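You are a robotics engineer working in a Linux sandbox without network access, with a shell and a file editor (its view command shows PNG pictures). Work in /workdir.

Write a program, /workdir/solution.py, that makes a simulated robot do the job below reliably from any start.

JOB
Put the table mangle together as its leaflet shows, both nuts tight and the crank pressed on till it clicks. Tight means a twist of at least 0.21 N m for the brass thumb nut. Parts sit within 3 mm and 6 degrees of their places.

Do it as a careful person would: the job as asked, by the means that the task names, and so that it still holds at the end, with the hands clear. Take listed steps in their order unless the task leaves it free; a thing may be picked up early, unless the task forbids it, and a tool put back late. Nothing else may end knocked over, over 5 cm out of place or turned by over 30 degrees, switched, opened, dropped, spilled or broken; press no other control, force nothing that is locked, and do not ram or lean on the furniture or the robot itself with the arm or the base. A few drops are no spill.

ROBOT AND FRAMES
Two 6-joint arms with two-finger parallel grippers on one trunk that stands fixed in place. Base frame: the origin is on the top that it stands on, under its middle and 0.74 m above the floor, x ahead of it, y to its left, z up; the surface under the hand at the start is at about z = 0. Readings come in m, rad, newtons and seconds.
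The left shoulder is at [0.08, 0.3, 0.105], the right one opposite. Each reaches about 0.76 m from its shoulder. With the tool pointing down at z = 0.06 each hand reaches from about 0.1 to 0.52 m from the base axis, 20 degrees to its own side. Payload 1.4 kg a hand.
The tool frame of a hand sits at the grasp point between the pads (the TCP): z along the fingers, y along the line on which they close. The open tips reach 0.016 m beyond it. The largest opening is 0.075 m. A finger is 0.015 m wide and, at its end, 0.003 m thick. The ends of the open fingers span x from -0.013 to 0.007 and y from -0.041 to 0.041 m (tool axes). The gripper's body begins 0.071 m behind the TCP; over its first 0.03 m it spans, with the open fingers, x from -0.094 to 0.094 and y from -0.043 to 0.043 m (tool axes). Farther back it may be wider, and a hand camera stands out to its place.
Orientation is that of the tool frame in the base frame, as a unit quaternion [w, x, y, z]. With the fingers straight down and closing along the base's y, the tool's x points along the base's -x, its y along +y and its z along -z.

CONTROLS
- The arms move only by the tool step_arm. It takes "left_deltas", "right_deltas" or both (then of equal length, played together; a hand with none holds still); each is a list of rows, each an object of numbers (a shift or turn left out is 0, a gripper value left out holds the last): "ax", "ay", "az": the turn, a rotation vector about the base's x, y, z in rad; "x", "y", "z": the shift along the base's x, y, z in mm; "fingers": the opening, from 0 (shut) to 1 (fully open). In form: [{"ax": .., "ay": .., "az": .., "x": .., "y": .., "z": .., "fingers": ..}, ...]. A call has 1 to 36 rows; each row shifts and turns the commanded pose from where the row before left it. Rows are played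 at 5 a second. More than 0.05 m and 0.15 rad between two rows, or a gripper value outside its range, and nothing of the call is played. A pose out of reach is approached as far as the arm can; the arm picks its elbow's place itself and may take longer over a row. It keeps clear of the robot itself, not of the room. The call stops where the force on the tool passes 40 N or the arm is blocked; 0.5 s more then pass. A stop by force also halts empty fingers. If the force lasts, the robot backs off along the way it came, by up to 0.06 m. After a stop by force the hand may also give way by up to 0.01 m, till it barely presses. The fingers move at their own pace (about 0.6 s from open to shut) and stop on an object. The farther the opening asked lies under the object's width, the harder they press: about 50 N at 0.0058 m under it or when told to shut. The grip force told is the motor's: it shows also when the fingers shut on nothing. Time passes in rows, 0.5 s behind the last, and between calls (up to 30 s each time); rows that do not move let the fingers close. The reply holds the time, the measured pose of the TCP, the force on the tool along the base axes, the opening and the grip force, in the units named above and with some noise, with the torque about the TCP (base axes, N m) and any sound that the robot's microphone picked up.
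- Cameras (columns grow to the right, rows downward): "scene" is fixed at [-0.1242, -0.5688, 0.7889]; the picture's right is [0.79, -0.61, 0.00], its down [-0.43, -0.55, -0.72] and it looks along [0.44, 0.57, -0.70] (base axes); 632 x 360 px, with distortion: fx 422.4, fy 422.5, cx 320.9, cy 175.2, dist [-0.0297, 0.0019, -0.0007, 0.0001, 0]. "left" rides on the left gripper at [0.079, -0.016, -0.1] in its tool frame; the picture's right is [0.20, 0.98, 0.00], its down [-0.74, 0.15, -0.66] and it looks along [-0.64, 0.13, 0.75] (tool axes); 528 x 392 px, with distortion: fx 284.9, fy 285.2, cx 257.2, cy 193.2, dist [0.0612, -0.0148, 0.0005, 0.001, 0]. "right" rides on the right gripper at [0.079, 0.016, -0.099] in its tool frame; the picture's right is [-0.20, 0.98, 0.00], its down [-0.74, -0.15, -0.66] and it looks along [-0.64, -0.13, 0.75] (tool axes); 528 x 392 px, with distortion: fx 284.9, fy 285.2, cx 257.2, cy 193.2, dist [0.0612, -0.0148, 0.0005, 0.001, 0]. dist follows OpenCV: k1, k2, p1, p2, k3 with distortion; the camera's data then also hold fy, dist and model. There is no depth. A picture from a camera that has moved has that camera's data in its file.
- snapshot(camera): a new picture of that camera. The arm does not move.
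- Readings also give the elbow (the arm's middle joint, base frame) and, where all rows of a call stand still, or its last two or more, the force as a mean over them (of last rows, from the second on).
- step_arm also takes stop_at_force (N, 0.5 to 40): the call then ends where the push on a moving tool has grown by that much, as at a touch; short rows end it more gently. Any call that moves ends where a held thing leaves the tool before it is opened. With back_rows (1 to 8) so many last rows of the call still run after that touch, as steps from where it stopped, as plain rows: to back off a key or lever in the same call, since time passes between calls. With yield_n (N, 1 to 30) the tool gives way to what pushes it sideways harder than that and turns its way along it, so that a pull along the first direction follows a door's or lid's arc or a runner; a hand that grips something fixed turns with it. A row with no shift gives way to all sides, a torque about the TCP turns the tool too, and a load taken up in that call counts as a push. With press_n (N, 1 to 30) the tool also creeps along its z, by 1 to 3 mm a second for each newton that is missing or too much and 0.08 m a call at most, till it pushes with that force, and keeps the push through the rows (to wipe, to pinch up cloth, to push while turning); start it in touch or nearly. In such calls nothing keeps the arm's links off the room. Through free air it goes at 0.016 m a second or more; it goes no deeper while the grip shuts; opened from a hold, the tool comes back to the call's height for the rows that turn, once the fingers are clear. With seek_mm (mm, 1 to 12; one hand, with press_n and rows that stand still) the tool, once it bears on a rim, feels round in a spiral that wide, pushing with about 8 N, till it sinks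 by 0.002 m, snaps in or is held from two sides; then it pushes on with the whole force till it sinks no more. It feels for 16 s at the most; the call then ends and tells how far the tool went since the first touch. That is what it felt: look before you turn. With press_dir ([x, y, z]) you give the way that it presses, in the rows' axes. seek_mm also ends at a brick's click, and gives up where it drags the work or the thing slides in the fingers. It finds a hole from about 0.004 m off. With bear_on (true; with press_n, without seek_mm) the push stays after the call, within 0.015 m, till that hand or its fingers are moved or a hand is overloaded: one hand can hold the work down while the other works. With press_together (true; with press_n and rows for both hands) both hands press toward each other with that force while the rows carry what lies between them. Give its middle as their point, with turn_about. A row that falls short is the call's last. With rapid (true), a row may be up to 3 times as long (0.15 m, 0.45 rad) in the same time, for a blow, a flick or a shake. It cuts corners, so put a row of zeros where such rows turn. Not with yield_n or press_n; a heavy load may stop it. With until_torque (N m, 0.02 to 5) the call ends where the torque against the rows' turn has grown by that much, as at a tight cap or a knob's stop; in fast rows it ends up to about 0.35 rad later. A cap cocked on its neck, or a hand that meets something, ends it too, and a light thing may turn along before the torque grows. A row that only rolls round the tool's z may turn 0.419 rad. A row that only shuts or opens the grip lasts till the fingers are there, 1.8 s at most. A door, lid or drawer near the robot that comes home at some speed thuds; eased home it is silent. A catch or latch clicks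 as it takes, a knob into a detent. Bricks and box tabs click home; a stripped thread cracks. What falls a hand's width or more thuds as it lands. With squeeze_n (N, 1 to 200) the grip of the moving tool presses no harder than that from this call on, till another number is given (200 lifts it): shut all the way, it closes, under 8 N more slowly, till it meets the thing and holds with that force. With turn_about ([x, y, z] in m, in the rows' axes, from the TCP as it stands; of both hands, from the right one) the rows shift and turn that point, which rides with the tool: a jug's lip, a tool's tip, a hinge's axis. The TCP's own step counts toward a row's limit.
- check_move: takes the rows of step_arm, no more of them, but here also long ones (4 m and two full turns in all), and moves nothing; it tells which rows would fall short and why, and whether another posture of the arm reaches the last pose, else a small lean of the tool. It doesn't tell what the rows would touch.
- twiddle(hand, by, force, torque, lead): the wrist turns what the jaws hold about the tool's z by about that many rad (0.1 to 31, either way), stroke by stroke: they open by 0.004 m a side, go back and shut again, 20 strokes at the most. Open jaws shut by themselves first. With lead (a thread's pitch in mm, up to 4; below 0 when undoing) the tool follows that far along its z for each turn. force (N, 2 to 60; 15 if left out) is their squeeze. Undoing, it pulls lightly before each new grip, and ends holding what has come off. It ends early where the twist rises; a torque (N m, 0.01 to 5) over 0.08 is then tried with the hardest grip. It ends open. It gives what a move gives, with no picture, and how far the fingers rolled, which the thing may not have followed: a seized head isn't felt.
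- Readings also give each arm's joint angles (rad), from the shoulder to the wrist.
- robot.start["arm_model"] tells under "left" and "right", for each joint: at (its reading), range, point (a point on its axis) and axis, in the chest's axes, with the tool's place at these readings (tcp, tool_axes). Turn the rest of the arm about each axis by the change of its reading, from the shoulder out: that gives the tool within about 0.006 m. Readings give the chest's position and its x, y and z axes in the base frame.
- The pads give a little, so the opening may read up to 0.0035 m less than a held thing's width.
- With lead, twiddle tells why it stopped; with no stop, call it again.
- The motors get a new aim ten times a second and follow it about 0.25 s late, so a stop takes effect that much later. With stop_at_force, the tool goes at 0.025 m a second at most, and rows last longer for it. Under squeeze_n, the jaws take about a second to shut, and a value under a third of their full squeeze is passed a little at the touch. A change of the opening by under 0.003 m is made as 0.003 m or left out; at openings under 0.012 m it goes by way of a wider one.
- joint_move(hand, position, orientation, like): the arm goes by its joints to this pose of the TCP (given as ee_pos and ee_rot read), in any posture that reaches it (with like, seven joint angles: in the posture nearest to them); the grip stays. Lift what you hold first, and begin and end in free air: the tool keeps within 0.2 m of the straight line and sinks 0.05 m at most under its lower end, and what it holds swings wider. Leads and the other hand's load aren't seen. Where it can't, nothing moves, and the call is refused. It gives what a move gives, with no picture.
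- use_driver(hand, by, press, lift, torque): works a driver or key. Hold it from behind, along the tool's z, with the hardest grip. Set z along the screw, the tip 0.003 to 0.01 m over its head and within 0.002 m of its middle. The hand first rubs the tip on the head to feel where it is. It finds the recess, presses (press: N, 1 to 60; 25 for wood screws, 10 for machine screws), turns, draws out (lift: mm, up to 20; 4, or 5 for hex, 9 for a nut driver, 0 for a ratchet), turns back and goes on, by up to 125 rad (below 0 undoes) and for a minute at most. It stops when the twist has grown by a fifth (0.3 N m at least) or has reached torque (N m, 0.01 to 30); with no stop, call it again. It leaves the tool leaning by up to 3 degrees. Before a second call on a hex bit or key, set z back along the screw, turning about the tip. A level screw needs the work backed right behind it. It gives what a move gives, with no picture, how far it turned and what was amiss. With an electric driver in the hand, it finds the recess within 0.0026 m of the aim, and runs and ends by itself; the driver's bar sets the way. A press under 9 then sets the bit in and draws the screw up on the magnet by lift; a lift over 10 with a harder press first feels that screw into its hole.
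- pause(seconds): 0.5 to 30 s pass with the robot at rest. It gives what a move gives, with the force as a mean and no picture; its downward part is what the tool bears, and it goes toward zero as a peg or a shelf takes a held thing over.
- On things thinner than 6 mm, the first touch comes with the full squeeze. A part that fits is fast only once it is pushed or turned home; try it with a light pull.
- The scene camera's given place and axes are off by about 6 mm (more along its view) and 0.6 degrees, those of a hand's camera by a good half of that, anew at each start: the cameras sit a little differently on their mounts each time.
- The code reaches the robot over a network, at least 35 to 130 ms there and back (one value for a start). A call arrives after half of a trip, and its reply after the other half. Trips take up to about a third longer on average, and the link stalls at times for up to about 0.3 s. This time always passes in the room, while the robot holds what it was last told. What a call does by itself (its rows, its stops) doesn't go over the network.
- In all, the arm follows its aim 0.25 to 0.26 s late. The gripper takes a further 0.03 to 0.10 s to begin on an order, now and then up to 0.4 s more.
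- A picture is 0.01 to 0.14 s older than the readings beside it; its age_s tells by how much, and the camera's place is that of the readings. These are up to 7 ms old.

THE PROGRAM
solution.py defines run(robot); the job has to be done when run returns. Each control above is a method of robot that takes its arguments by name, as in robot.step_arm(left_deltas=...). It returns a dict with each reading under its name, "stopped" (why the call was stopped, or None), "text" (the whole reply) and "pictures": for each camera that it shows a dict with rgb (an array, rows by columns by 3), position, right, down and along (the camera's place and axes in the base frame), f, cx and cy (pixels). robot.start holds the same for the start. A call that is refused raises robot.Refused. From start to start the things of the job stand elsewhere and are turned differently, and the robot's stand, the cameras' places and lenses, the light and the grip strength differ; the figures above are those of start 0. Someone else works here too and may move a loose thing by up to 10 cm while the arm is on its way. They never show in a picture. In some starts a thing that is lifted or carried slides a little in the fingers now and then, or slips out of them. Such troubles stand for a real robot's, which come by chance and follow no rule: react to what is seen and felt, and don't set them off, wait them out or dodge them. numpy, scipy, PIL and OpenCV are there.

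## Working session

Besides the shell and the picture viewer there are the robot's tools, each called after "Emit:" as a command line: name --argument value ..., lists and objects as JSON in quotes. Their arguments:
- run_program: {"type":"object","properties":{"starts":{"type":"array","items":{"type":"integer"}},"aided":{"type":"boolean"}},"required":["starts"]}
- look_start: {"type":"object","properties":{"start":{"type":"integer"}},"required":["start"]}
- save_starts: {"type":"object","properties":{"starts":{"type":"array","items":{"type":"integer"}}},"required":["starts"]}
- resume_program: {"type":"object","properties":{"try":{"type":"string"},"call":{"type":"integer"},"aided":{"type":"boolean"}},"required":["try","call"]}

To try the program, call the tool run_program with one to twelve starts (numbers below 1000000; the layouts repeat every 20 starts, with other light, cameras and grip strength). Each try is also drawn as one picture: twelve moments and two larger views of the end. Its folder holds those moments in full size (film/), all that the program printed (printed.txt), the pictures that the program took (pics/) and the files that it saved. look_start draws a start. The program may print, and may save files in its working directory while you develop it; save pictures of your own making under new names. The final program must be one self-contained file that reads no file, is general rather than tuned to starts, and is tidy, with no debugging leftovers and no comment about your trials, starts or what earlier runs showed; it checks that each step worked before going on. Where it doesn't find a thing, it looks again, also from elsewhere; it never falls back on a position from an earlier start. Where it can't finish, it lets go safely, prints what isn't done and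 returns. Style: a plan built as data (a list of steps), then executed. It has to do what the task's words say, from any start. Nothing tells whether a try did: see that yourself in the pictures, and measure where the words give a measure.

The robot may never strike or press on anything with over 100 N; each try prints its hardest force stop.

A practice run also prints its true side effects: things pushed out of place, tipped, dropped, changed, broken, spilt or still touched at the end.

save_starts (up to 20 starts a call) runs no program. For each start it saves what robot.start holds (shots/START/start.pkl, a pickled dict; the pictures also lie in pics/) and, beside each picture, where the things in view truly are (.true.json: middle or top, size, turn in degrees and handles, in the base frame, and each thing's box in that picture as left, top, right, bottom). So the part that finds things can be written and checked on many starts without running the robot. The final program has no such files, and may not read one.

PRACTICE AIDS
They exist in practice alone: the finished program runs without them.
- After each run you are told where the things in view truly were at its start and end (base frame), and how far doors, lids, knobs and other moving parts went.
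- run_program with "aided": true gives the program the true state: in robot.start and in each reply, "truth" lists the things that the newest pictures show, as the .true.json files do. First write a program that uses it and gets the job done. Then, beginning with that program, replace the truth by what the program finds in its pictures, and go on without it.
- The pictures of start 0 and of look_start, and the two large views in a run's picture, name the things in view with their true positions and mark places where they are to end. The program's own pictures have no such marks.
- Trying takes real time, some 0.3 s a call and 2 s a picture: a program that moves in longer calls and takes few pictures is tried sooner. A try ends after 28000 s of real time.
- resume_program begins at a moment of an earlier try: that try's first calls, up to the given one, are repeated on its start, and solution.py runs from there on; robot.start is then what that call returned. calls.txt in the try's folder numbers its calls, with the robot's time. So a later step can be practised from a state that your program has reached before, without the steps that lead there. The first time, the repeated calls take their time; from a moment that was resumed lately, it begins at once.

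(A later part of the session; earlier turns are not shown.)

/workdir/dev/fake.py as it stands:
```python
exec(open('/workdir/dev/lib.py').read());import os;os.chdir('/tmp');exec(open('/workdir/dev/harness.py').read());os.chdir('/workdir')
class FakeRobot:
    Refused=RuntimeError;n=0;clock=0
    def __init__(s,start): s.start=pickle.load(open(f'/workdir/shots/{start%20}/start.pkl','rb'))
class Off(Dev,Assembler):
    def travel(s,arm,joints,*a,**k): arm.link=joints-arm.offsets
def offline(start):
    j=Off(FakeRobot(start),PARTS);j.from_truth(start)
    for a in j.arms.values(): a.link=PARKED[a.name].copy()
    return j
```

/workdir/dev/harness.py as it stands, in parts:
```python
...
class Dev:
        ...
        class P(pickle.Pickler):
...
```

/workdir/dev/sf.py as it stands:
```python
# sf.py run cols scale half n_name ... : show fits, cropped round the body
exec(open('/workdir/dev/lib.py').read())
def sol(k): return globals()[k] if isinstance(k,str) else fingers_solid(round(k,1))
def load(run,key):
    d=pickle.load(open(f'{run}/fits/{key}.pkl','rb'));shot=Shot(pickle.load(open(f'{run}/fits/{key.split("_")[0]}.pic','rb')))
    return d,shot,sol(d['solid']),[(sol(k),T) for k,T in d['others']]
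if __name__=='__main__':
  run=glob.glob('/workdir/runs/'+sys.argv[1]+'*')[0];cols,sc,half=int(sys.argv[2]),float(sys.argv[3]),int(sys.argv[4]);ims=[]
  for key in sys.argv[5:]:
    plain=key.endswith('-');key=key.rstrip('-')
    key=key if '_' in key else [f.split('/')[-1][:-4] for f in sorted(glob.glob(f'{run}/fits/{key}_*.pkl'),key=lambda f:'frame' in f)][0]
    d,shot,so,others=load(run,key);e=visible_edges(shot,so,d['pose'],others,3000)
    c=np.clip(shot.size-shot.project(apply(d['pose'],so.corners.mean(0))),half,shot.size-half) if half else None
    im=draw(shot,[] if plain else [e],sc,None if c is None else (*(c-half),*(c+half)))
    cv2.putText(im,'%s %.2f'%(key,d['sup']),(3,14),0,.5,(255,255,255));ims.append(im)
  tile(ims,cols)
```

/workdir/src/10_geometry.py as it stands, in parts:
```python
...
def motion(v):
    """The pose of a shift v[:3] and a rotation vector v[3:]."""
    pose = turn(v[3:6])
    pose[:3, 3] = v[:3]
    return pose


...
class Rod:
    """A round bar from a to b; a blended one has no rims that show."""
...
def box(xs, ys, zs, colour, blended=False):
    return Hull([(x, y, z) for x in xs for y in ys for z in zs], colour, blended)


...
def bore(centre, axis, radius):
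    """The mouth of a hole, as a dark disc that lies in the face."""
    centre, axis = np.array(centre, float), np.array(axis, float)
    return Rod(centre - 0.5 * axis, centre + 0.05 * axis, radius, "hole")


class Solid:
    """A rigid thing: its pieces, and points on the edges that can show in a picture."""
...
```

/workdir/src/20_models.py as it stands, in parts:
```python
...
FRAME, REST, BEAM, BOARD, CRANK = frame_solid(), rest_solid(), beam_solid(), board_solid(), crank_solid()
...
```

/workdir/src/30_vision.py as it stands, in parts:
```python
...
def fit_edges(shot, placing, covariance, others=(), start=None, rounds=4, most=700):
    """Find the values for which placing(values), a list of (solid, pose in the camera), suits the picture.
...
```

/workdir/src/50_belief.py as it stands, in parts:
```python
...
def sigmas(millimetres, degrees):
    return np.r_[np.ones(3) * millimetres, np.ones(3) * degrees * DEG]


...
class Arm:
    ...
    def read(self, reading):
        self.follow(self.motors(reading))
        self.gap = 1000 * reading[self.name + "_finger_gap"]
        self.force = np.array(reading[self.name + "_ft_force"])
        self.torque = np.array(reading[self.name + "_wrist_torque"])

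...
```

```bash
cd /workdir; export OMP_NUM_THREADS=1; cat > /tmp/cf.py <<'E'
__name__='x'
exec(open('/workdir/dev/sf.py').read())
fs=[f for r in ('023_start2','023_start8','023_start16','023_start4','023_start6','023_start5') for f in sorted(glob.glob(f'runs/{r}/fits/*_crank.pkl'))]
fs=fs[::max(1,len(fs)//18)];data=[list(load(f.split('/fits')[0],f.split('/')[-1][:-4])) for f in fs];print(len(data))
def build(p):
    ys=np.linspace(24,p['end'],14);mid=(ys[1:]+ys[:-1])/2
    r=np.interp(mid,[24,40,56,68,p['end']],[p['r0'],p['r1'],p['r2'],p['r3'],p['r4']])
    handle=[Rod((p['hx'],-a,0),(p['hx'],-b,0),rr,'handle',b<ys[-1]) for a,b,rr in zip(ys,ys[1:],r)]
    return Solid([Rod(0*Y,-p['hl']*Y,p['hr'],'green'),box((0,p['ax']),(-p['a0'],-p['a1']),(-p['aw'],p['aw']),'green'),bore(0*Y,Y,4.6),*handle],1.8)
def score(p,keep=False):
    so=build(p) if p else CRANK;s=[]
    for row in data:
        d,shot,_,others=row;P=d['pose']
        f=fit_edges(shot,lambda v:[(so,P@motion(v))],np.diag(sigmas(1.,1.)**2),others,most=300);s.append(f.support)
        if keep: d['pose']=P@motion(f.values)
    return np.mean(s)
p=dict(end=76,r0=6.5,r1=9,r2=10.2,r3=9.3,r4=7,hx=62,hl=24,hr=11,ax=68,a0=16,a1=24,aw=5.6)
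print('old',score(None));best=score(p,True);print(best)
for step in (.8,.5,.3):
    for k in p:
        for sgn in (1,-1):
            ok=False
            while True:
                q=dict(p);q[k]+=sgn*step;v=score(q)
                if v>best+.0005: p,best,ok=q,v,True
                else: break
            if ok: break
    best=score(p,True);print(best,{k:round(v,1) for k,v in p.items()},flush=True)
E
timeout 560 python3 /tmp/cf.py
```

```text
23
old 0.48141799931940826
0.5758106410503387
0.643143866373145 {'end': 76, 'r0': 7.3, 'r1': 9.8, 'r2': 11.0, 'r3': 10.1, 'r4': 6.2, 'hx': 62, 'hl': 24, 'hr': 11, 'ax': 68, 'a0': 15.2, 'a1': 24, 'aw': 5.6}
0.65616767561954 {'end': 76.5, 'r0': 7.3, 'r1': 9.8, 'r2': 11.0, 'r3': 10.6, 'r4': 5.7, 'hx': 62, 'hl': 24, 'hr': 11, 'ax': 68, 'a0': 15.2, 'a1': 24, 'aw': 6.1}
0.6596400141716003 {'end': 76.5, 'r0': 7.3, 'r1': 9.8, 'r2': 11.0, 'r3': 10.6, 'r4': 6.0, 'hx': 62.3, 'hl': 24, 'hr': 11, 'ax': 68, 'a0': 15.2, 'a1': 24, 'aw': 6.1}
```

```bash
cd /workdir; f(){ grep -v "       match\|       tried\|frame sup\|^  File\|^    [a-z~^]\|Traceback\|^$\|run_path\|^   *[~^]" runs/$1/log.txt; }; f 023_start5 | sed -n '/STEP 11/,/TROUBLE #736/p' | cut -c1-175 | sed 's/ push .*F / F /' | tail -42
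```

```text
    #708 r spring sup 0.44 n 73 fit [ 1.6  1.3 -0.6] [ 0.1  0.  -0. ] d 216
      play #709 l 5 off [ 1.6  1.1 -1.8] dq [ -0.06 -12.65  20.65 -16.06  -0.62  -0.08] push [ 1  1 -1  1  1  1] c [-0.05  0.74  1.14  2.48 -0.1   0.17] w [0.16 0.34 0.3  0.3 
      play #710 l 5 off [-3.9  1.2 -6.9] dq [  0.02 -12.6   21.93 -15.64  -0.1   -0.02] push [ 1  1 -1  1  1  1] c [-0.07  1.    0.97  2.97 -0.08  0.17] w [0.16 0.34 0.3  0.3 
      play #711 l 4 off [-6.5  1.7 -9.9] dq [ -0.   -12.8   23.03 -15.82  -0.16  -0.09] push [ 1  1 -1  1  1  1] c [-0.07  1.24  0.76  3.43 -0.06  0.17] w [0.16 0.34 0.3  0.3 
      play #712 l 4 off [ -7.    1.7 -10.6] dq [ -0.   -12.84  23.26 -15.9   -0.15  -0.12] push [ 1  1 -1  1  1  1] c [-0.07  1.47  0.55  3.89 -0.05  0.17] w [0.16 0.34 0.31 0
  #712 t1522 above left off [ -7.    1.7 -10.6] [-0.9 -5.4  0.1] F [-4.9  1.4 -2.2] gap 15.8 W 0.20
      play #713 l 12 off [-8.   2.1 -3.6] dq [ -0.   -10.64  17.65 -12.01  -0.24  -0.3 ] push [ 1  1 -1  1  1  1] c [-0.07  1.47  0.55  3.89 -0.05  0.17] w [0.16 0.34 0.31 0.3
  #713 t1525 work left off [-8.   2.1 -3.6] [-0.7 -5.   0.3] F [-1.8  1.7 -0.7] gap 15.8 W 0.20
      play #714 l 11 off [-8.4  2.3 -0.7] dq [  0.   -10.68  16.77 -11.56  -0.27  -0.25] push [ 1  1 -1  1  1  1] c [-0.07  1.47  0.55  3.89 -0.05  0.17] w [0.16 0.34 0.31 0.3
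  #714 t1528 work left off [-8.4  2.3 -0.7] [-0.8 -5.4  0.3] F [-6.7  1.9 -1.2] gap 15.8 W 0.20
    #715 l spring sup 0.50 n 32 fit [ 2.   0.4 -3.5] [ 0.9 -1.9  0. ] d 146
    #716 r spring sup 0.20 n 10 fit [-0.1 -0.1  0.1] [-0.1  0.2  0. ] d 212
  REL in spring [ -4.6 125.9 130. ] [ -0.3  -6.1 -14.6]
TROUBLE #717 fit the left spring: a pose is out of the arm's reach 
      play #719 l 6 off [-21.2   2.5 -11.1] dq [-0.35 -8.5  15.22 -7.69 -0.26 -0.23] push [-1 -1 -1  1 -1  1] c [-0.07  1.47  0.55  3.89 -0.05  0.17] w [0.16 0.34 0.31 0.3  0.
  REL seat False spring [ -0.  124.  128.5] [  0.   -0.  -14.6]
      play #720 r 28 off [ 1.2 -0.5  0.1] dq [ 0.25  0.44 -0.5   0.3   0.14  0.28] push [-1 -1 -1  1  1 -1] c [ 0.11  0.03  0.07 -0.16 -0.11 -0.08] w [0.13 0.28 0.2  0.2  0.11
      play #721 l 12 off [-21.3  -7.1 -11.8] dq [ 1.17 -6.16 12.91 -7.91  2.78 -3.99] push [-1  1  1  1  1  1] c [-0.22  1.78 -0.16  4.27 -0.31  0.46] w [0.17 0.35 0.3  0.31 0
      play #722 l 4 off [-18.5  -7.2 -10.7] dq [ 1.03 -6.19 12.69 -8.45  2.8  -3.93] push [-1  1 -1  1 -1  1] c [-0.35  2.08 -0.82  4.67 -0.58  0.74] w [0.17 0.35 0.31 0.31 0.
      play #723 l 3 off [-17.7  -6.7  -9.9] dq [ 0.9  -5.84 11.83 -7.71  2.49 -3.2 ] push [-1  1 -1  1 -1  1] c [-0.48  2.39 -1.49  5.05 -0.83  0.98] w [0.17 0.35 0.32 0.31 0.
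TROUBLE #723 fit the left spring: the arm did not get where it was sent 
  REL seat False spring [ -0.  124.  128.5] [  0.   -0.  -14.6]
      play #724 l 4 off [-16.7  -7.   -9.4] dq [ 0.74 -5.29 10.88 -6.91  2.35 -2.96] push [-1  1 -1  1 -1  1] c [-0.6   2.68 -2.14  5.41 -1.09  1.22] w [0.17 0.35 0.32 0.32 0.
      play #725 l 3 off [-15.5  -6.4  -8.2] dq [ 0.57 -5.22 10.27 -6.64  1.83 -2.68] push [-1  1 -1  1 -1  1] c [-0.7   2.99 -2.77  5.77 -1.31  1.44] w [0.17 0.36 0.33 0.32 0.
      play #726 l 3 off [-14.7  -5.6  -7.5] dq [ 0.64 -5.16  9.99 -6.52  1.87 -2.28] push [-1  1 -1  1 -1  1] c [-0.81  3.29 -3.37  6.12 -1.53  1.62] w [0.17 0.36 0.33 0.32 0.
TROUBLE #726 fit the left spring: the arm did not get where it was sent 
  REL seat False spring [ -0.  124.  128.5] [  0.   -0.  -14.6]
      play #727 l 4 off [-13.8  -5.9  -7.8] dq [ 0.53 -4.54  9.17 -5.87  1.78 -2.35] push [-1  1 -1  1 -1  1] c [-0.92  3.56 -3.96  6.45 -1.75  1.84] w [0.17 0.36 0.34 0.32 0.
      play #728 l 3 off [-12.8  -5.5  -7.8] dq [ 0.42 -4.23  8.61 -5.53  1.59 -1.79] push [-1  1 -1  1 -1  1] c [-1.01  3.82 -4.53  6.78 -1.96  1.99] w [0.17 0.36 0.34 0.33 0.
      play #729 l 2 off [-11.8  -5.3  -7.8] dq [ 0.22 -4.04  8.16 -5.34  1.09 -1.72] push [-1  1 -1  1 -1  1] c [-1.08  4.08 -5.09  7.11 -2.11  2.15] w [0.17 0.36 0.35 0.33 0.
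TROUBLE #729 fit the left spring: the arm did not get where it was sent 
  REL seat False spring [ -0.  124.  128.5] [  0.   -0.  -14.6]
      play #730 l 4 off [-11.5  -4.9  -7.3] dq [ 0.22 -3.99  7.93 -5.18  1.04 -1.36] push [-1  1 -1  1 -1  1] c [-1.14  4.33 -5.62  7.43 -2.26  2.27] w [0.17 0.37 0.35 0.33 0.
      play #731 l 2 off [-10.   -4.9  -6.8] dq [ 0.13 -3.5   7.08 -4.65  1.01 -1.14] push [-1  1 -1  1 -1  1] c [-1.2   4.56 -6.14  7.74 -2.41  2.37] w [0.17 0.37 0.36 0.34 0.
      play #732 l 2 off [-9.8 -3.9 -6.5] dq [ 0.14 -3.23  6.51 -4.1   0.71 -0.89] push [-1  1 -1  1 -1  1] c [-1.26  4.79 -6.64  8.02 -2.53  2.45] w [0.17 0.37 0.36 0.34 0.2  
    STRAYED spring 0.60 [-0.9  1.7  0.4] [4.1 3.9 0. ]
    #734 l spring sup 0.60 n 112 fit [-0.9  1.7  0.4] [4.1 3.9 0. ] d 164
  REL seat True spring [ -0.  125.2 128.7] [  3.8   2.5 -14.6]
CHECKPOINT 12 call 734 t 1557
STEP 12 fit the top beam #734 t1557
      play #735 l 31 off [-3.7 -4.3  4. ] dq [ -2.97   4.11 -10.1   11.26  -9.41   0.14] push [ 1 -1  1  1  1 -1] c [-1.09  4.66 -6.33  7.62 -2.09  2.49] w [0.18 0.37 0.36 0.3
TROUBLE #736 fit the top beam: row 1 steps farther than a row can; nothing moved 
```

```bash
cd /workdir; f(){ grep -v "       match\|       tried\|frame sup\|^  File\|^    [a-z~^]\|Traceback\|^$\|run_path\|^   *[~^]" runs/$1/log.txt; }; f 023_start5 | sed -n '/STEP 11/,/#709/p' | sed 's/ push .* c / c /; s/ w .*F / F /' | cut -c1-170 | tail -32; grep -c SAYS runs/023*/log.txt; grep -h SAYS runs/023*/log.txt | sed 's/.*SAYS//; s/[0-9.]\+/N/g' | sort | uniq -c | sort -rn | head -12 | cut -c1-330
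```

```text
    #678 l spring sup 0.55 n 120 fit [ 0.3 -5.7  5. ] [ 0.5 -0.8 -0. ] d 160
      play #679 l 3 off [ 0.3 -0.3  0.3] dq [ 0.02  0.03 -0.11  0.01  0.01  0.02] c [ 0.01 -0.23  0.34 -0.25 -0.24  0.24] F [ 2.2 -9.5  0.8] W 0.00
    #680 l spring sup 0.50 n 120 fit [-0.8 -5.3  4.2] [-0.1 -0.4  0. ] d 148
      play #681 l 1 off [0.1 0.1 0.1] dq [ 0.   -0.06  0.08 -0.04 -0.05  0.01] c [ 0.01 -0.23  0.34 -0.25 -0.24  0.24] F [ 1.5 -5.1  0.8] W 0.00
      play #683 l 9 off [-0.2 -0.2  0.3] dq [-0.01 -0.17  0.25 -0.22  0.03 -0.06] c [-0.03 -0.21  0.34 -0.22 -0.25  0.24] F [-2.  10.5 -3.3] W 0.19
    #684 l spring sup 0.43 n 81 fit [0.5 0.1 2. ] [ 0.5 -7.7  0. ] d 147
      play #685 l 33 off [10.  -1.8 -1.5] dq [-0.01  0.03  0.34 -2.56 -0.03  0.25] c [-0.04 -0.25  0.43  0.09 -0.23  0.19] F [-3.8  1.  -3.9] W 0.20
      play #686 l 2 off [11.5 -1.9  2.2] dq [-0.01 -0.07 -0.43 -2.52 -0.15  0.  ] c [-0.04 -0.24  0.55  0.36 -0.23  0.2 ] F [-3.5  0.1 -3.5] W 0.19
      play #687 l 2 off [ 8.5 -1.5 -4.1] dq [ 0.06 -0.04  1.07 -2.67  0.04 -0.1 ] c [-0.05 -0.3   0.58  0.63 -0.24  0.19] F [ 3.3 -0.7  2.1] W 0.20
    #688 l spring sup 0.51 n 84 fit [-2.5 -0.1  3.1] [-0.5 -3.4 -0. ] d 148
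      play #689 l 3 off [ 8.2 -1.3  2.9] dq [ 0.03 -0.93  0.65 -2.64 -0.05 -0.06] c [-0.04 -0.24  0.66  0.88 -0.23  0.2 ] F [-3.9  1.  -0.6] W 0.20
    #690 l spring sup 0.50 n 85 fit [-1.7  0.   1.8] [ 1.  -0.4  0. ] d 147
      play #691 r 28 off [-0.6 -0.7 -0.9] dq [-0.03 -0.19  0.5  -0.26 -0.05  0.25] c [ 0.05  0.14  0.08 -0.05 -0.04 -0.05] F [ 0.6 -0.1  0.2] W 0.00
      play #693 l 2 off [10.1 -2.1  4. ] dq [-0.   -0.83  0.23 -2.82  0.05  0.04] c [-0.04 -0.19  0.77  1.1  -0.24  0.18] F [ 3.4 -0.5  3.9] W 0.20
    #694 l spring sup 0.52 n 82 fit [-1.3 -0.   1.5] [ 0.8 -0.4  0. ] d 146
    #695 r spring sup 0.57 n 56 fit [2.6 2.6 0.3] [-0.1  1.5 -0. ] d 215
      play #696 l 3 off [ 7.9 -1.4 11.1] dq [ 0.   -1.48 -0.49 -2.    0.01  0.28] c [-0.04 -0.06  0.9   1.28 -0.24  0.18] F [-2.8  0.3  1.2] W 0.20
    #697 l spring sup 0.50 n 82 fit [-0.3  0.2  0.3] [ 1.  -0.9  0. ] d 144
    #698 r spring sup 0.62 n 49 fit [ 4.   3.7 -0.8] [ 0.  2. -0.] d 213
      play #699 l 3 off [ 7.7 -1.3 13.3] dq [ 0.04 -1.52 -0.97 -1.66  0.03  0.05] c [-0.05  0.08  1.04  1.42 -0.24  0.18] F [4.8 0.3 9.7] W 0.19
      play #700 l 3 off [ 4.6 -0.2 11.1] dq [ 0.01 -1.37 -0.66 -1.02 -0.21  0.08] c [-0.05  0.24  1.16  1.54 -0.24  0.18] F [ 2.5 -0.8  8.3] W 0.19
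      play #701 l 2 off [ 4.1 -0.2 10.8] dq [ 0.   -1.37 -0.58 -0.96 -0.18  0.14] c [-0.05  0.39  1.28  1.64 -0.22  0.18] F [-0.8  0.9  5.2] W 0.19
      play #702 l 2 off [ 4.  -0.5 10.9] dq [-0.   -1.67 -0.15 -1.32 -0.09  0.06] c [-0.05  0.53  1.38  1.75 -0.2   0.17] F [ 4.2  0.4 11.1] W 0.19
  #702 t1511 above left off [ 4.  -0.5 10.9] [-0.5 -3.1 -0.1] F [ 4.2  0.4 11.1] gap 15.8 W 0.19
      play #703 l 2 off [ 1.5  0.1 -9.8] dq [-0.01 -0.19  2.7  -2.12 -0.15  0.03] c [-0.05  0.43  1.24  1.89 -0.17  0.17] F [-5.1  1.6 -2.2] W 0.20
    #704 l spring sup 0.40 n 88 fit [-0.5 -0.1  5. ] [ 1.  -9.4  0.2] d 144
    #705 r spring sup 0.44 n 74 fit [ 4.1  1.8 -3.5] [ 1.5  1.  -0.1] d 212
   #706 t1514 SAYS ['left hand out of reach, approached as far as the arm can: row 1 (row 1: joint 4 at its end (1 is at the shoulder); short by 0.005 m and 0.035 rad)']
      play #706 l 5 off [ 3.5  0.5 -1.7] dq [ -0.03 -11.48  18.68 -15.06  -0.51  -0.09] c [-0.05  0.43  1.24  1.89 -0.17  0.17] F [-0.1  0.  -0.7] W 0.20
    #707 l spring sup 0.45 n 87 fit [-3.  -0.2  4.2] [ 0.7 -1.8 -0. ] d 146
    #708 r spring sup 0.44 n 73 fit [ 1.6  1.3 -0.6] [ 0.1  0.  -0. ] d 216
      play #709 l 5 off [ 1.6  1.1 -1.8] dq [ -0.06 -12.65  20.65 -16.06  -0.62  -0.08] c [-0.05  0.74  1.14  2.48 -0.1   0.17] F [ 0.4 -0.8  1.6] W 0.20
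runs/023_start0/log.txt:0
runs/023_start11/log.txt:0
runs/023_start16/log.txt:1
runs/023_start2/log.txt:0
runs/023_start4/log.txt:0
runs/023_start5/log.txt:4
runs/023_start6/log.txt:0
runs/023_start8/log.txt:0
      4  ['left hand out of reach, approached as far as the arm can: row N (row N: joint N at its end (N is at the shoulder); short by N m and N rad)']
      1  ["right hand out of reach, approached as far as the arm can: row N (row N: the arm can't take that pose from this posture; short by N m and N rad)"]
```

```bash
cd /workdir; export OMP_NUM_THREADS=1; f(){ grep -v "       match\|       tried\|frame sup\|^  File\|^    [a-z~^]\|Traceback\|^$\|run_path\|^   *[~^]" runs/$1/log.txt; }; f 023_start0 | sed -n '/STEP 4/,/TROUBLE #110/p' | sed 's/ dq .*F / F /' | cut -c1-150 | tail -42; ls runs/023_start0/fits | grep bearing | tr '\n' ' '
```

```text
STEP 4 fit the right bearing #71 t212
      play #72 l 20 off [-1.8 -1.7  1.6] F [-1.   0.2  2.3] W 0.00
      play #73 l 1 off [ 1.8  1.8 -1.2] F [-0.7  0.2 -2.5] W 0.00
      play #74 l 1 off [ 0.2 -0.4  0.5] F [-0.6  1.4  0.7] W 0.00
      play #75 r 22 off [0.9 0.7 1.8] F [ 0.2 -0.9  0.7] W 0.00
   SIGHT #76 right 1.1s [('bearing', '1.04', (225, -268, 1)), ('bearing', '1.02', (225, -268, 2))]
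    #76 r bearing sup 0.68 n 169 fit [0.7 0.2 1. ] [-0.1 -0.4  0. ] d 223
  PLAN 1.3 RR [(225, -268, 2)] w15 pick 8/0.36 seat 22/0.21
      play #78 r 10 off [-0.6 -0.5 -1.3] F [-1.2 -2.1 -0.7] W 0.00
    #79 r bearing sup 0.58 n 169 fit [ 3.1  1.6 -0.2] [-0.5  0.2 -1.4] d 183
      play #80 r 2 off [-0.4  0.7  0.9] F [ 0.3 -0.8  0.8] W 0.00
    #81 r bearing sup 0.60 n 169 fit [-1.4  0.6 -2.4] [-0.3  0.2 -0.4] d 168
      play #82 r 3 off [-0.4  0.1 -0.3] F [-0.4  0.5  2.5] W 0.00
    #83 r bearing sup 0.58 n 168 fit [-0.5  0.3 -0.6] [-0.2 -0.3 -0.2] d 150
      play #84 r 1 off [-1.   0.  -0.2] F [0.1 0.  0.3] W 0.00
      play #85 r 1 off [-0.   0.1 -0.6] F [-0.6 -0.1 -1.4] W 0.00
      play #87 r 9 off [ 0.2  0.  -0.6] F [-0.8 -0.4 -2.2] W 0.64
    #88 r bearing sup 0.62 n 104 fit [-0.5  0.6 -2. ] [-0.7  1.3 -0.1] d 147
      play #89 r 13 off [0.7 0.7 0.1] F [ 0.4  0.7 -0.2] W 0.65
    #90 r bearing sup 0.61 n 103 fit [-0.8  0.3 -0.6] [-0.3  1.4  0.3] d 147
      play #91 r 5 off [1.1 0.2 4. ] F [0.7 0.  5.8] W 0.58
      play #92 r 1 off [1.  0.4 5.8] F [ 0.2 -0.7  6.5] W 0.51
      play #93 r 1 off [1.  0.1 5.9] F [ 3.4 -0.1  7.9] W 0.44
      play #94 r 1 off [1.  0.  5.9] F [ 1.5 -0.9  7. ] W 0.37
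      play #95 r 1 off [1.  0.  5.6] F [ 1.4 -1.5  8.5] W 0.32
      play #96 r 1 off [ 1.3 -0.   5.4] F [ 3.5 -1.3  9.6] W 0.27
      play #97 r 6 off [ 1.4  0.4 10. ] F [ 2.2 -1.8 14.6] W 0.27
      play #99 r 6 off [-1.3 -0.8 -3.6] F [-1.5 -0.1 -2.7] W 0.00
    #100 r bearing sup 0.06 n 169 fit [-2.3 -0.  -1.4] [ 0.5 -0.9  1. ] d 190
  PLAN 0.7 R [] w15 pick 22/0.43 seat 23/0.21
      play #101 r 8 off [-0.2 -0.5 -2. ] F [3. 0. 2.] W 0.00
    #103 r bearing sup 0.05 n 164 fit [-1.5  0.9 -1.8] [-0.4 -1.4 -0.2] d 166
TROUBLE #103 fit the right bearing: the bearing is not where it was 
      play #105 r 1 off [ 0.5  0.1 -0.7] F [-0.1  0.6  1.5] W 0.00
      play #106 r 9 off [-0.9  0.4 -4.2] F [ 0.8  0.4 -1.8] W 0.00
   SIGHT #108 right 0.6s [('bearing', '0.92', (231, -275, 9))]
    #108 r bearing sup 0.74 n 165 fit [ 0.5 -1.6  0.2] [-3.  -0.4  1.1] d 213
TROUBLE #108 fit the right bearing: no way to bring the bearing to its place 
      play #109 r 27 off [ 1.  -0.8  0.8] F [ 0.4 -2.4 -0.2] W 0.00
   SIGHT #110 right 0.7s [('bearing', '0.99', (229, -271, 9)), ('bearing', '0.94', (229, -271, 9))]
    #110 r bearing sup 0.65 n 167 fit [-0.  0.  0.] [-0.1  0.2 -1.4] d 218
TROUBLE #110 fit the right bearing: no way to bring the bearing to its place 
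100_bearing.pkl 103_bearing.pkl 108_bearing.pkl 110_bearing.pkl 112_bearing.pkl 114_bearing.pkl 116_bearing.pkl 118_bearing.pkl 43_bearing.pkl 76_bearing.pkl 79_bearing.pkl 81_bearing.pkl 83_bearing.pkl 88_bearing.pkl 90_bearing.pkl 
```

```bash
cd /workdir; export OMP_NUM_THREADS=1; python3 dev/sf.py 023_start0 4 1.8 100 76 83 90 100 108 110 112- 118-
```

```text
(no output)
```

View /workdir/v/a.png

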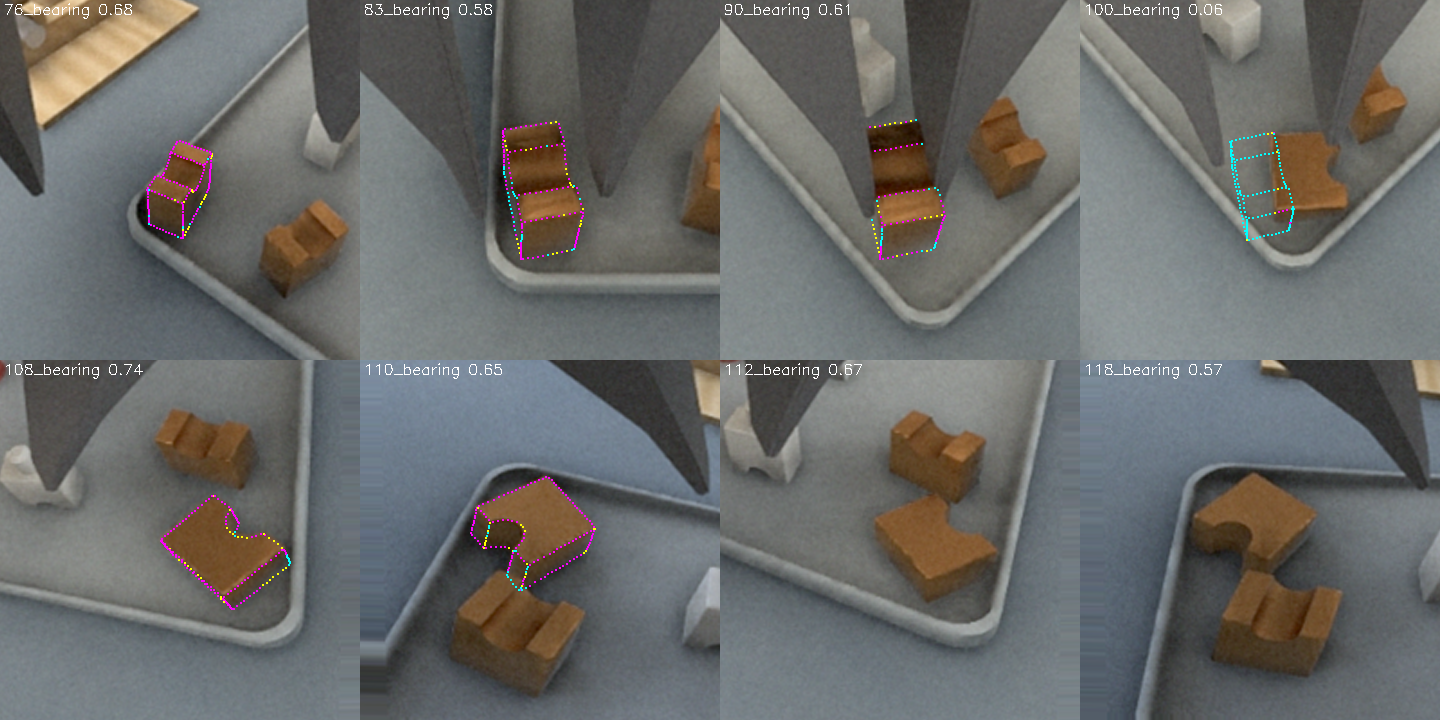

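```bash
cd /workdir; export OMP_NUM_THREADS=1; f(){ grep -v "       match\|       tried\|frame sup\|^    [a-z~^]\|Traceback\|^$\|run_path\|^   *[~^]" runs/$1/log.txt; }; f 023_start8 | sed -n '/STEP 17/,/STEP 18/p' | sed 's/ dq .*F / F /' | cut -c1-150 | grep -v "play" | head -32; echo; f 023_start5 | sed -n '/STEP 5/,/STEP 6/p' | grep "SIGHT.*bear\|PLAN\|TROUBLE\|bearing sup" | head -12 | cut -c1-150;  echo; f 023_start4 | sed -n '/STEP 5/,/STEP 6/p' | grep "SIGHT.*bear\|PLAN\|TROUBLE" | head -12 | cut -c1-150; grep "PLAN" runs/023_start{2,8,16}/log.txt | cut -d: -f2 | cut -c7-70 | paste - - | column -t -s$'\t'
```

```text
STEP 17 fit the front feed board #875 t1497
   SIGHT #878 left 0.3s [('feed board', '1.23', (282, 369, 2))]
    #878 l feed board sup 0.86 n 425 fit [-2.3 -0.1  3.2] [-0.1 -0.1  0. ] d 280
  PLAN 0.6 L [] w12 pick 0/0.46 seat 0/0.23
    #881 l feed board sup 0.59 n 274 fit [-1.2  1.3  1.2] [ 0.2 -0.  -0.3] d 190
    #883 l feed board sup 0.57 n 275 fit [-0.4  0.3 -0.8] [ 0. -0. -0.] d 173
    #885 l feed board sup 0.57 n 280 fit [-0.1  0.4 -0.3] [ 0.1  0.2 -0.1] d 158
    #889 l feed board sup 0.52 n 164 fit [ 0.2  0.7 -5.8] [ 1.  -0.1 -0.2] d 154
TROUBLE #889 fit the front feed board: no clear way 
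  File "solution.py", line 2101, in insert
  File "solution.py", line 2051, in enter
  File "solution.py", line 1533, in travel
  PLAN 0.9 L [] w12 pick held seat 0/0.21
TROUBLE #889 fit the front feed board: no clear way 
  File "solution.py", line 2101, in insert
  File "solution.py", line 2051, in enter
  File "solution.py", line 1533, in travel
  PLAN 1.6 L [] w12 pick held seat 0/0.21
TROUBLE #889 fit the front feed board: no clear way 
  File "solution.py", line 2101, in insert
  File "solution.py", line 2051, in enter
  File "solution.py", line 1533, in travel
    #892 l feed board sup 0.71 n 165 fit [-0.2  0.5 -1.3] [-0.2  0.3  0.1] d 159
    #899 l feed board sup 0.72 n 226 fit [ 1.1 -0.4 -1.2] [0.  0.  0.1] d 193
   SIGHT #902 left 0.4s [('feed board', '1.10', (220, 60, 5))]
    #902 l feed board sup 0.74 n 435 fit [ 0.1 -0.1  0.1] [ 0.3 -0.9  0. ] d 275
  PLAN 0.8 R [] w12 pick 20/0.50 seat 20/0.21
    #906 r feed board sup 0.78 n 260 fit [-1.1 -1.4  0.3] [-0.2  1.4 -0.6] d 183
    #908 r feed board sup 0.71 n 270 fit [-0.6 -1.2 -1.3] [-0.3 -0.4 -0. ] d 169
    #910 r feed board sup 0.69 n 287 fit [-0.5 -0.7 -1.2] [-0.3 -0.3  0. ] d 156
    #918 r feed board sup 0.65 n 177 fit [ 0.1 -0.4  0.6] [-0.4  0.1 -0.1] d 154
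    #921 r feed board sup 0.57 n 176 fit [-0.1  0.8 -0.5] [ 0.3  3.1 -0.2] d 154

TROUBLE #171 fit the left bearing: the bearing is not to be found 
TROUBLE #207 fit the left bearing: the bearing is not to be found 
TROUBLE #246 fit the left bearing: the bearing is not to be found 
TROUBLE #280 fit the left bearing: the bearing is not to be found 
TROUBLE #315 fit the left bearing: the bearing is not to be found 
   SIGHT #344 right 0.8s [('bearing', '1.16', (161, -302, 2))]
    #344 r bearing sup 0.81 n 135 fit [-0.5 -0.3 -3.2] [-0.7 -0.6 -0.6] d 218
   SIGHT #346 right 0.6s [('bearing', '0.94', (164, -304, 1))]
    #346 r bearing sup 0.79 n 167 fit [ 5.8  4.6 -6.9] [-0.5  0.9 -4.8] d 276
  PLAN 1.9 RL [(180, -180, 0)] w15 pick 15/0.23 seat 23/0.38
    #349 r bearing sup 0.70 n 158 fit [-2.3  0.9 -3. ] [-0.6  0.1 -1.6] d 184
    #351 r bearing sup 0.69 n 175 fit [-0.8 -1.6 -4.5] [ 0.1 -0.3 -2.6] d 167

TROUBLE #171 fit the left bearing: the bearing is not to be found 
TROUBLE #213 fit the left bearing: the bearing is not to be found 
   SIGHT #240 right 1.6s [('bearing', '0.93', (63, -453, 2))]
   SIGHT #242 right 0.6s [('bearing', '0.97', (63, -456, 1))]
  PLAN 1.6 RR [(120, -560, 0)] w15 pick 7/0.37 seat 53/0.36
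  PLAN 0.9 R [] w15 pick 52/0.19 seat 53/0.36bash: column: command not found
```

```bash
cd /workdir; cat dev/sub.py; cat dev/feas.py; python3 - <<'E'
import numpy as np,glob
a=np.vstack([np.loadtxt(f,usecols=range(1,13)) for f in glob.glob('runs/02[23]*/stiff.txt')])
print(np.nanmin(a[:,:6],0),np.nanmax(a[:,:6],0));print(np.nanmin(a[:,6:],0),np.nanmax(a[:,6:],0))
b=a[a[:,3]>1.53];print(np.round(b[:,[3,9]][:30].T,3))
E
```

```text
def sub(f,a,b,n=1):
    f='/workdir/'+f;s=open(f).read();assert a in s,(f,a);open(f,'w').write(s.replace(a,b,n))
def between(f,a,b,new):
    f='/workdir/'+f;s=open(f).read();i=s.index(a);j=s.index(b,i+1) if b else len(s);open(f,'w').write(s[:i]+new+s[j:])
exec(open('/workdir/dev/fake.py').read())
STEPS=[('bR',BEARINGS,bearing_seat(-1)),('bL',BEARINGS,bearing_seat(1)),('wood',WOOD_ROLLERS,roller_seat(WOOD_Z)),('rub',RUBBER_ROLLERS,roller_seat(RUBBER_Z)),('pR',BLOCKS,block_seat(-1)),('pL',BLOCKS,block_seat(1)),
 ('sR',SPRINGS,spring_seat(-1)),('sL',SPRINGS,spring_seat(1)),('beam',BEAMS,beam_seat()),('nR',NUTS,nut_seat(-1)),('nL',NUTS,nut_seat(1)),('fF',BOARDS,board_seat(-1)),('fB',BOARDS,board_seat(1)),('crank',CRANKS,crank_seat())]
only=sys.argv[2].split(',') if len(sys.argv)>2 else None
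for s in eval(sys.argv[1]):
    j=offline(s)
    if s>=20:
        for a in j.arms.values(): a.error[:6]=np.random.default_rng(s+len(a.name)*1000).normal(size=6)*OFFSET_SIGMA
    for name,kind,seat in STEPS:
        parts=[t for t in j.things if getattr(t,'kind',None) is kind and t.seat is None]
        if not parts: continue
        part=parts[0];t=time.time()
        if not only or name in only:
          try:
            j.plan_moves(part,seat);rel=as_motion(inverse(j.frame.placed()@seat.pose)@kind.nearest(j.last_place.pose,j.frame.placed()@seat.pose))[4]/DEG
            rel=rel if kind is not CRANKS else j.last_place.attitude
            print('%2d %-5s %.1fs'%(s,name,time.time()-t),j.last_plan,'att %.0f'%rel,flush=True)
          except Trouble as e: print('%2d %-5s NO'%(s,name),flush=True)
        part.local=j.frame.placed()@seat.pose;part.seat=seat
[-2.09771928 -1.35653822  0.39597305 -1.29882542 -1.31803079 -2.36910684] [2.24018345 1.14109044 2.95286098 1.81184152 1.31562884 2.07264114]
[-2.10107376 -1.37537728  0.40306229 -1.29751001 -1.31379975 -2.1578633 ] [2.23430095 1.12413767 2.94747344 1.54714638 1.33976797 1.98605246]
[[1.557 1.56  1.535 1.562 1.547 1.554 1.556 1.553 1.543 1.531 1.554 1.554
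  1.532 1.549 1.533 1.53  1.538 1.544 1.789 1.797 1.804 1.812 1.751 1.722
  1.543]
 [1.534 1.547 1.525 1.545 1.507 1.51  1.507 1.534 1.535 1.526 1.532 1.536
  1.523 1.537 1.531 1.468 1.469 1.47  1.467 1.473 1.47  1.468 1.468 1.446
  1.334]]
```

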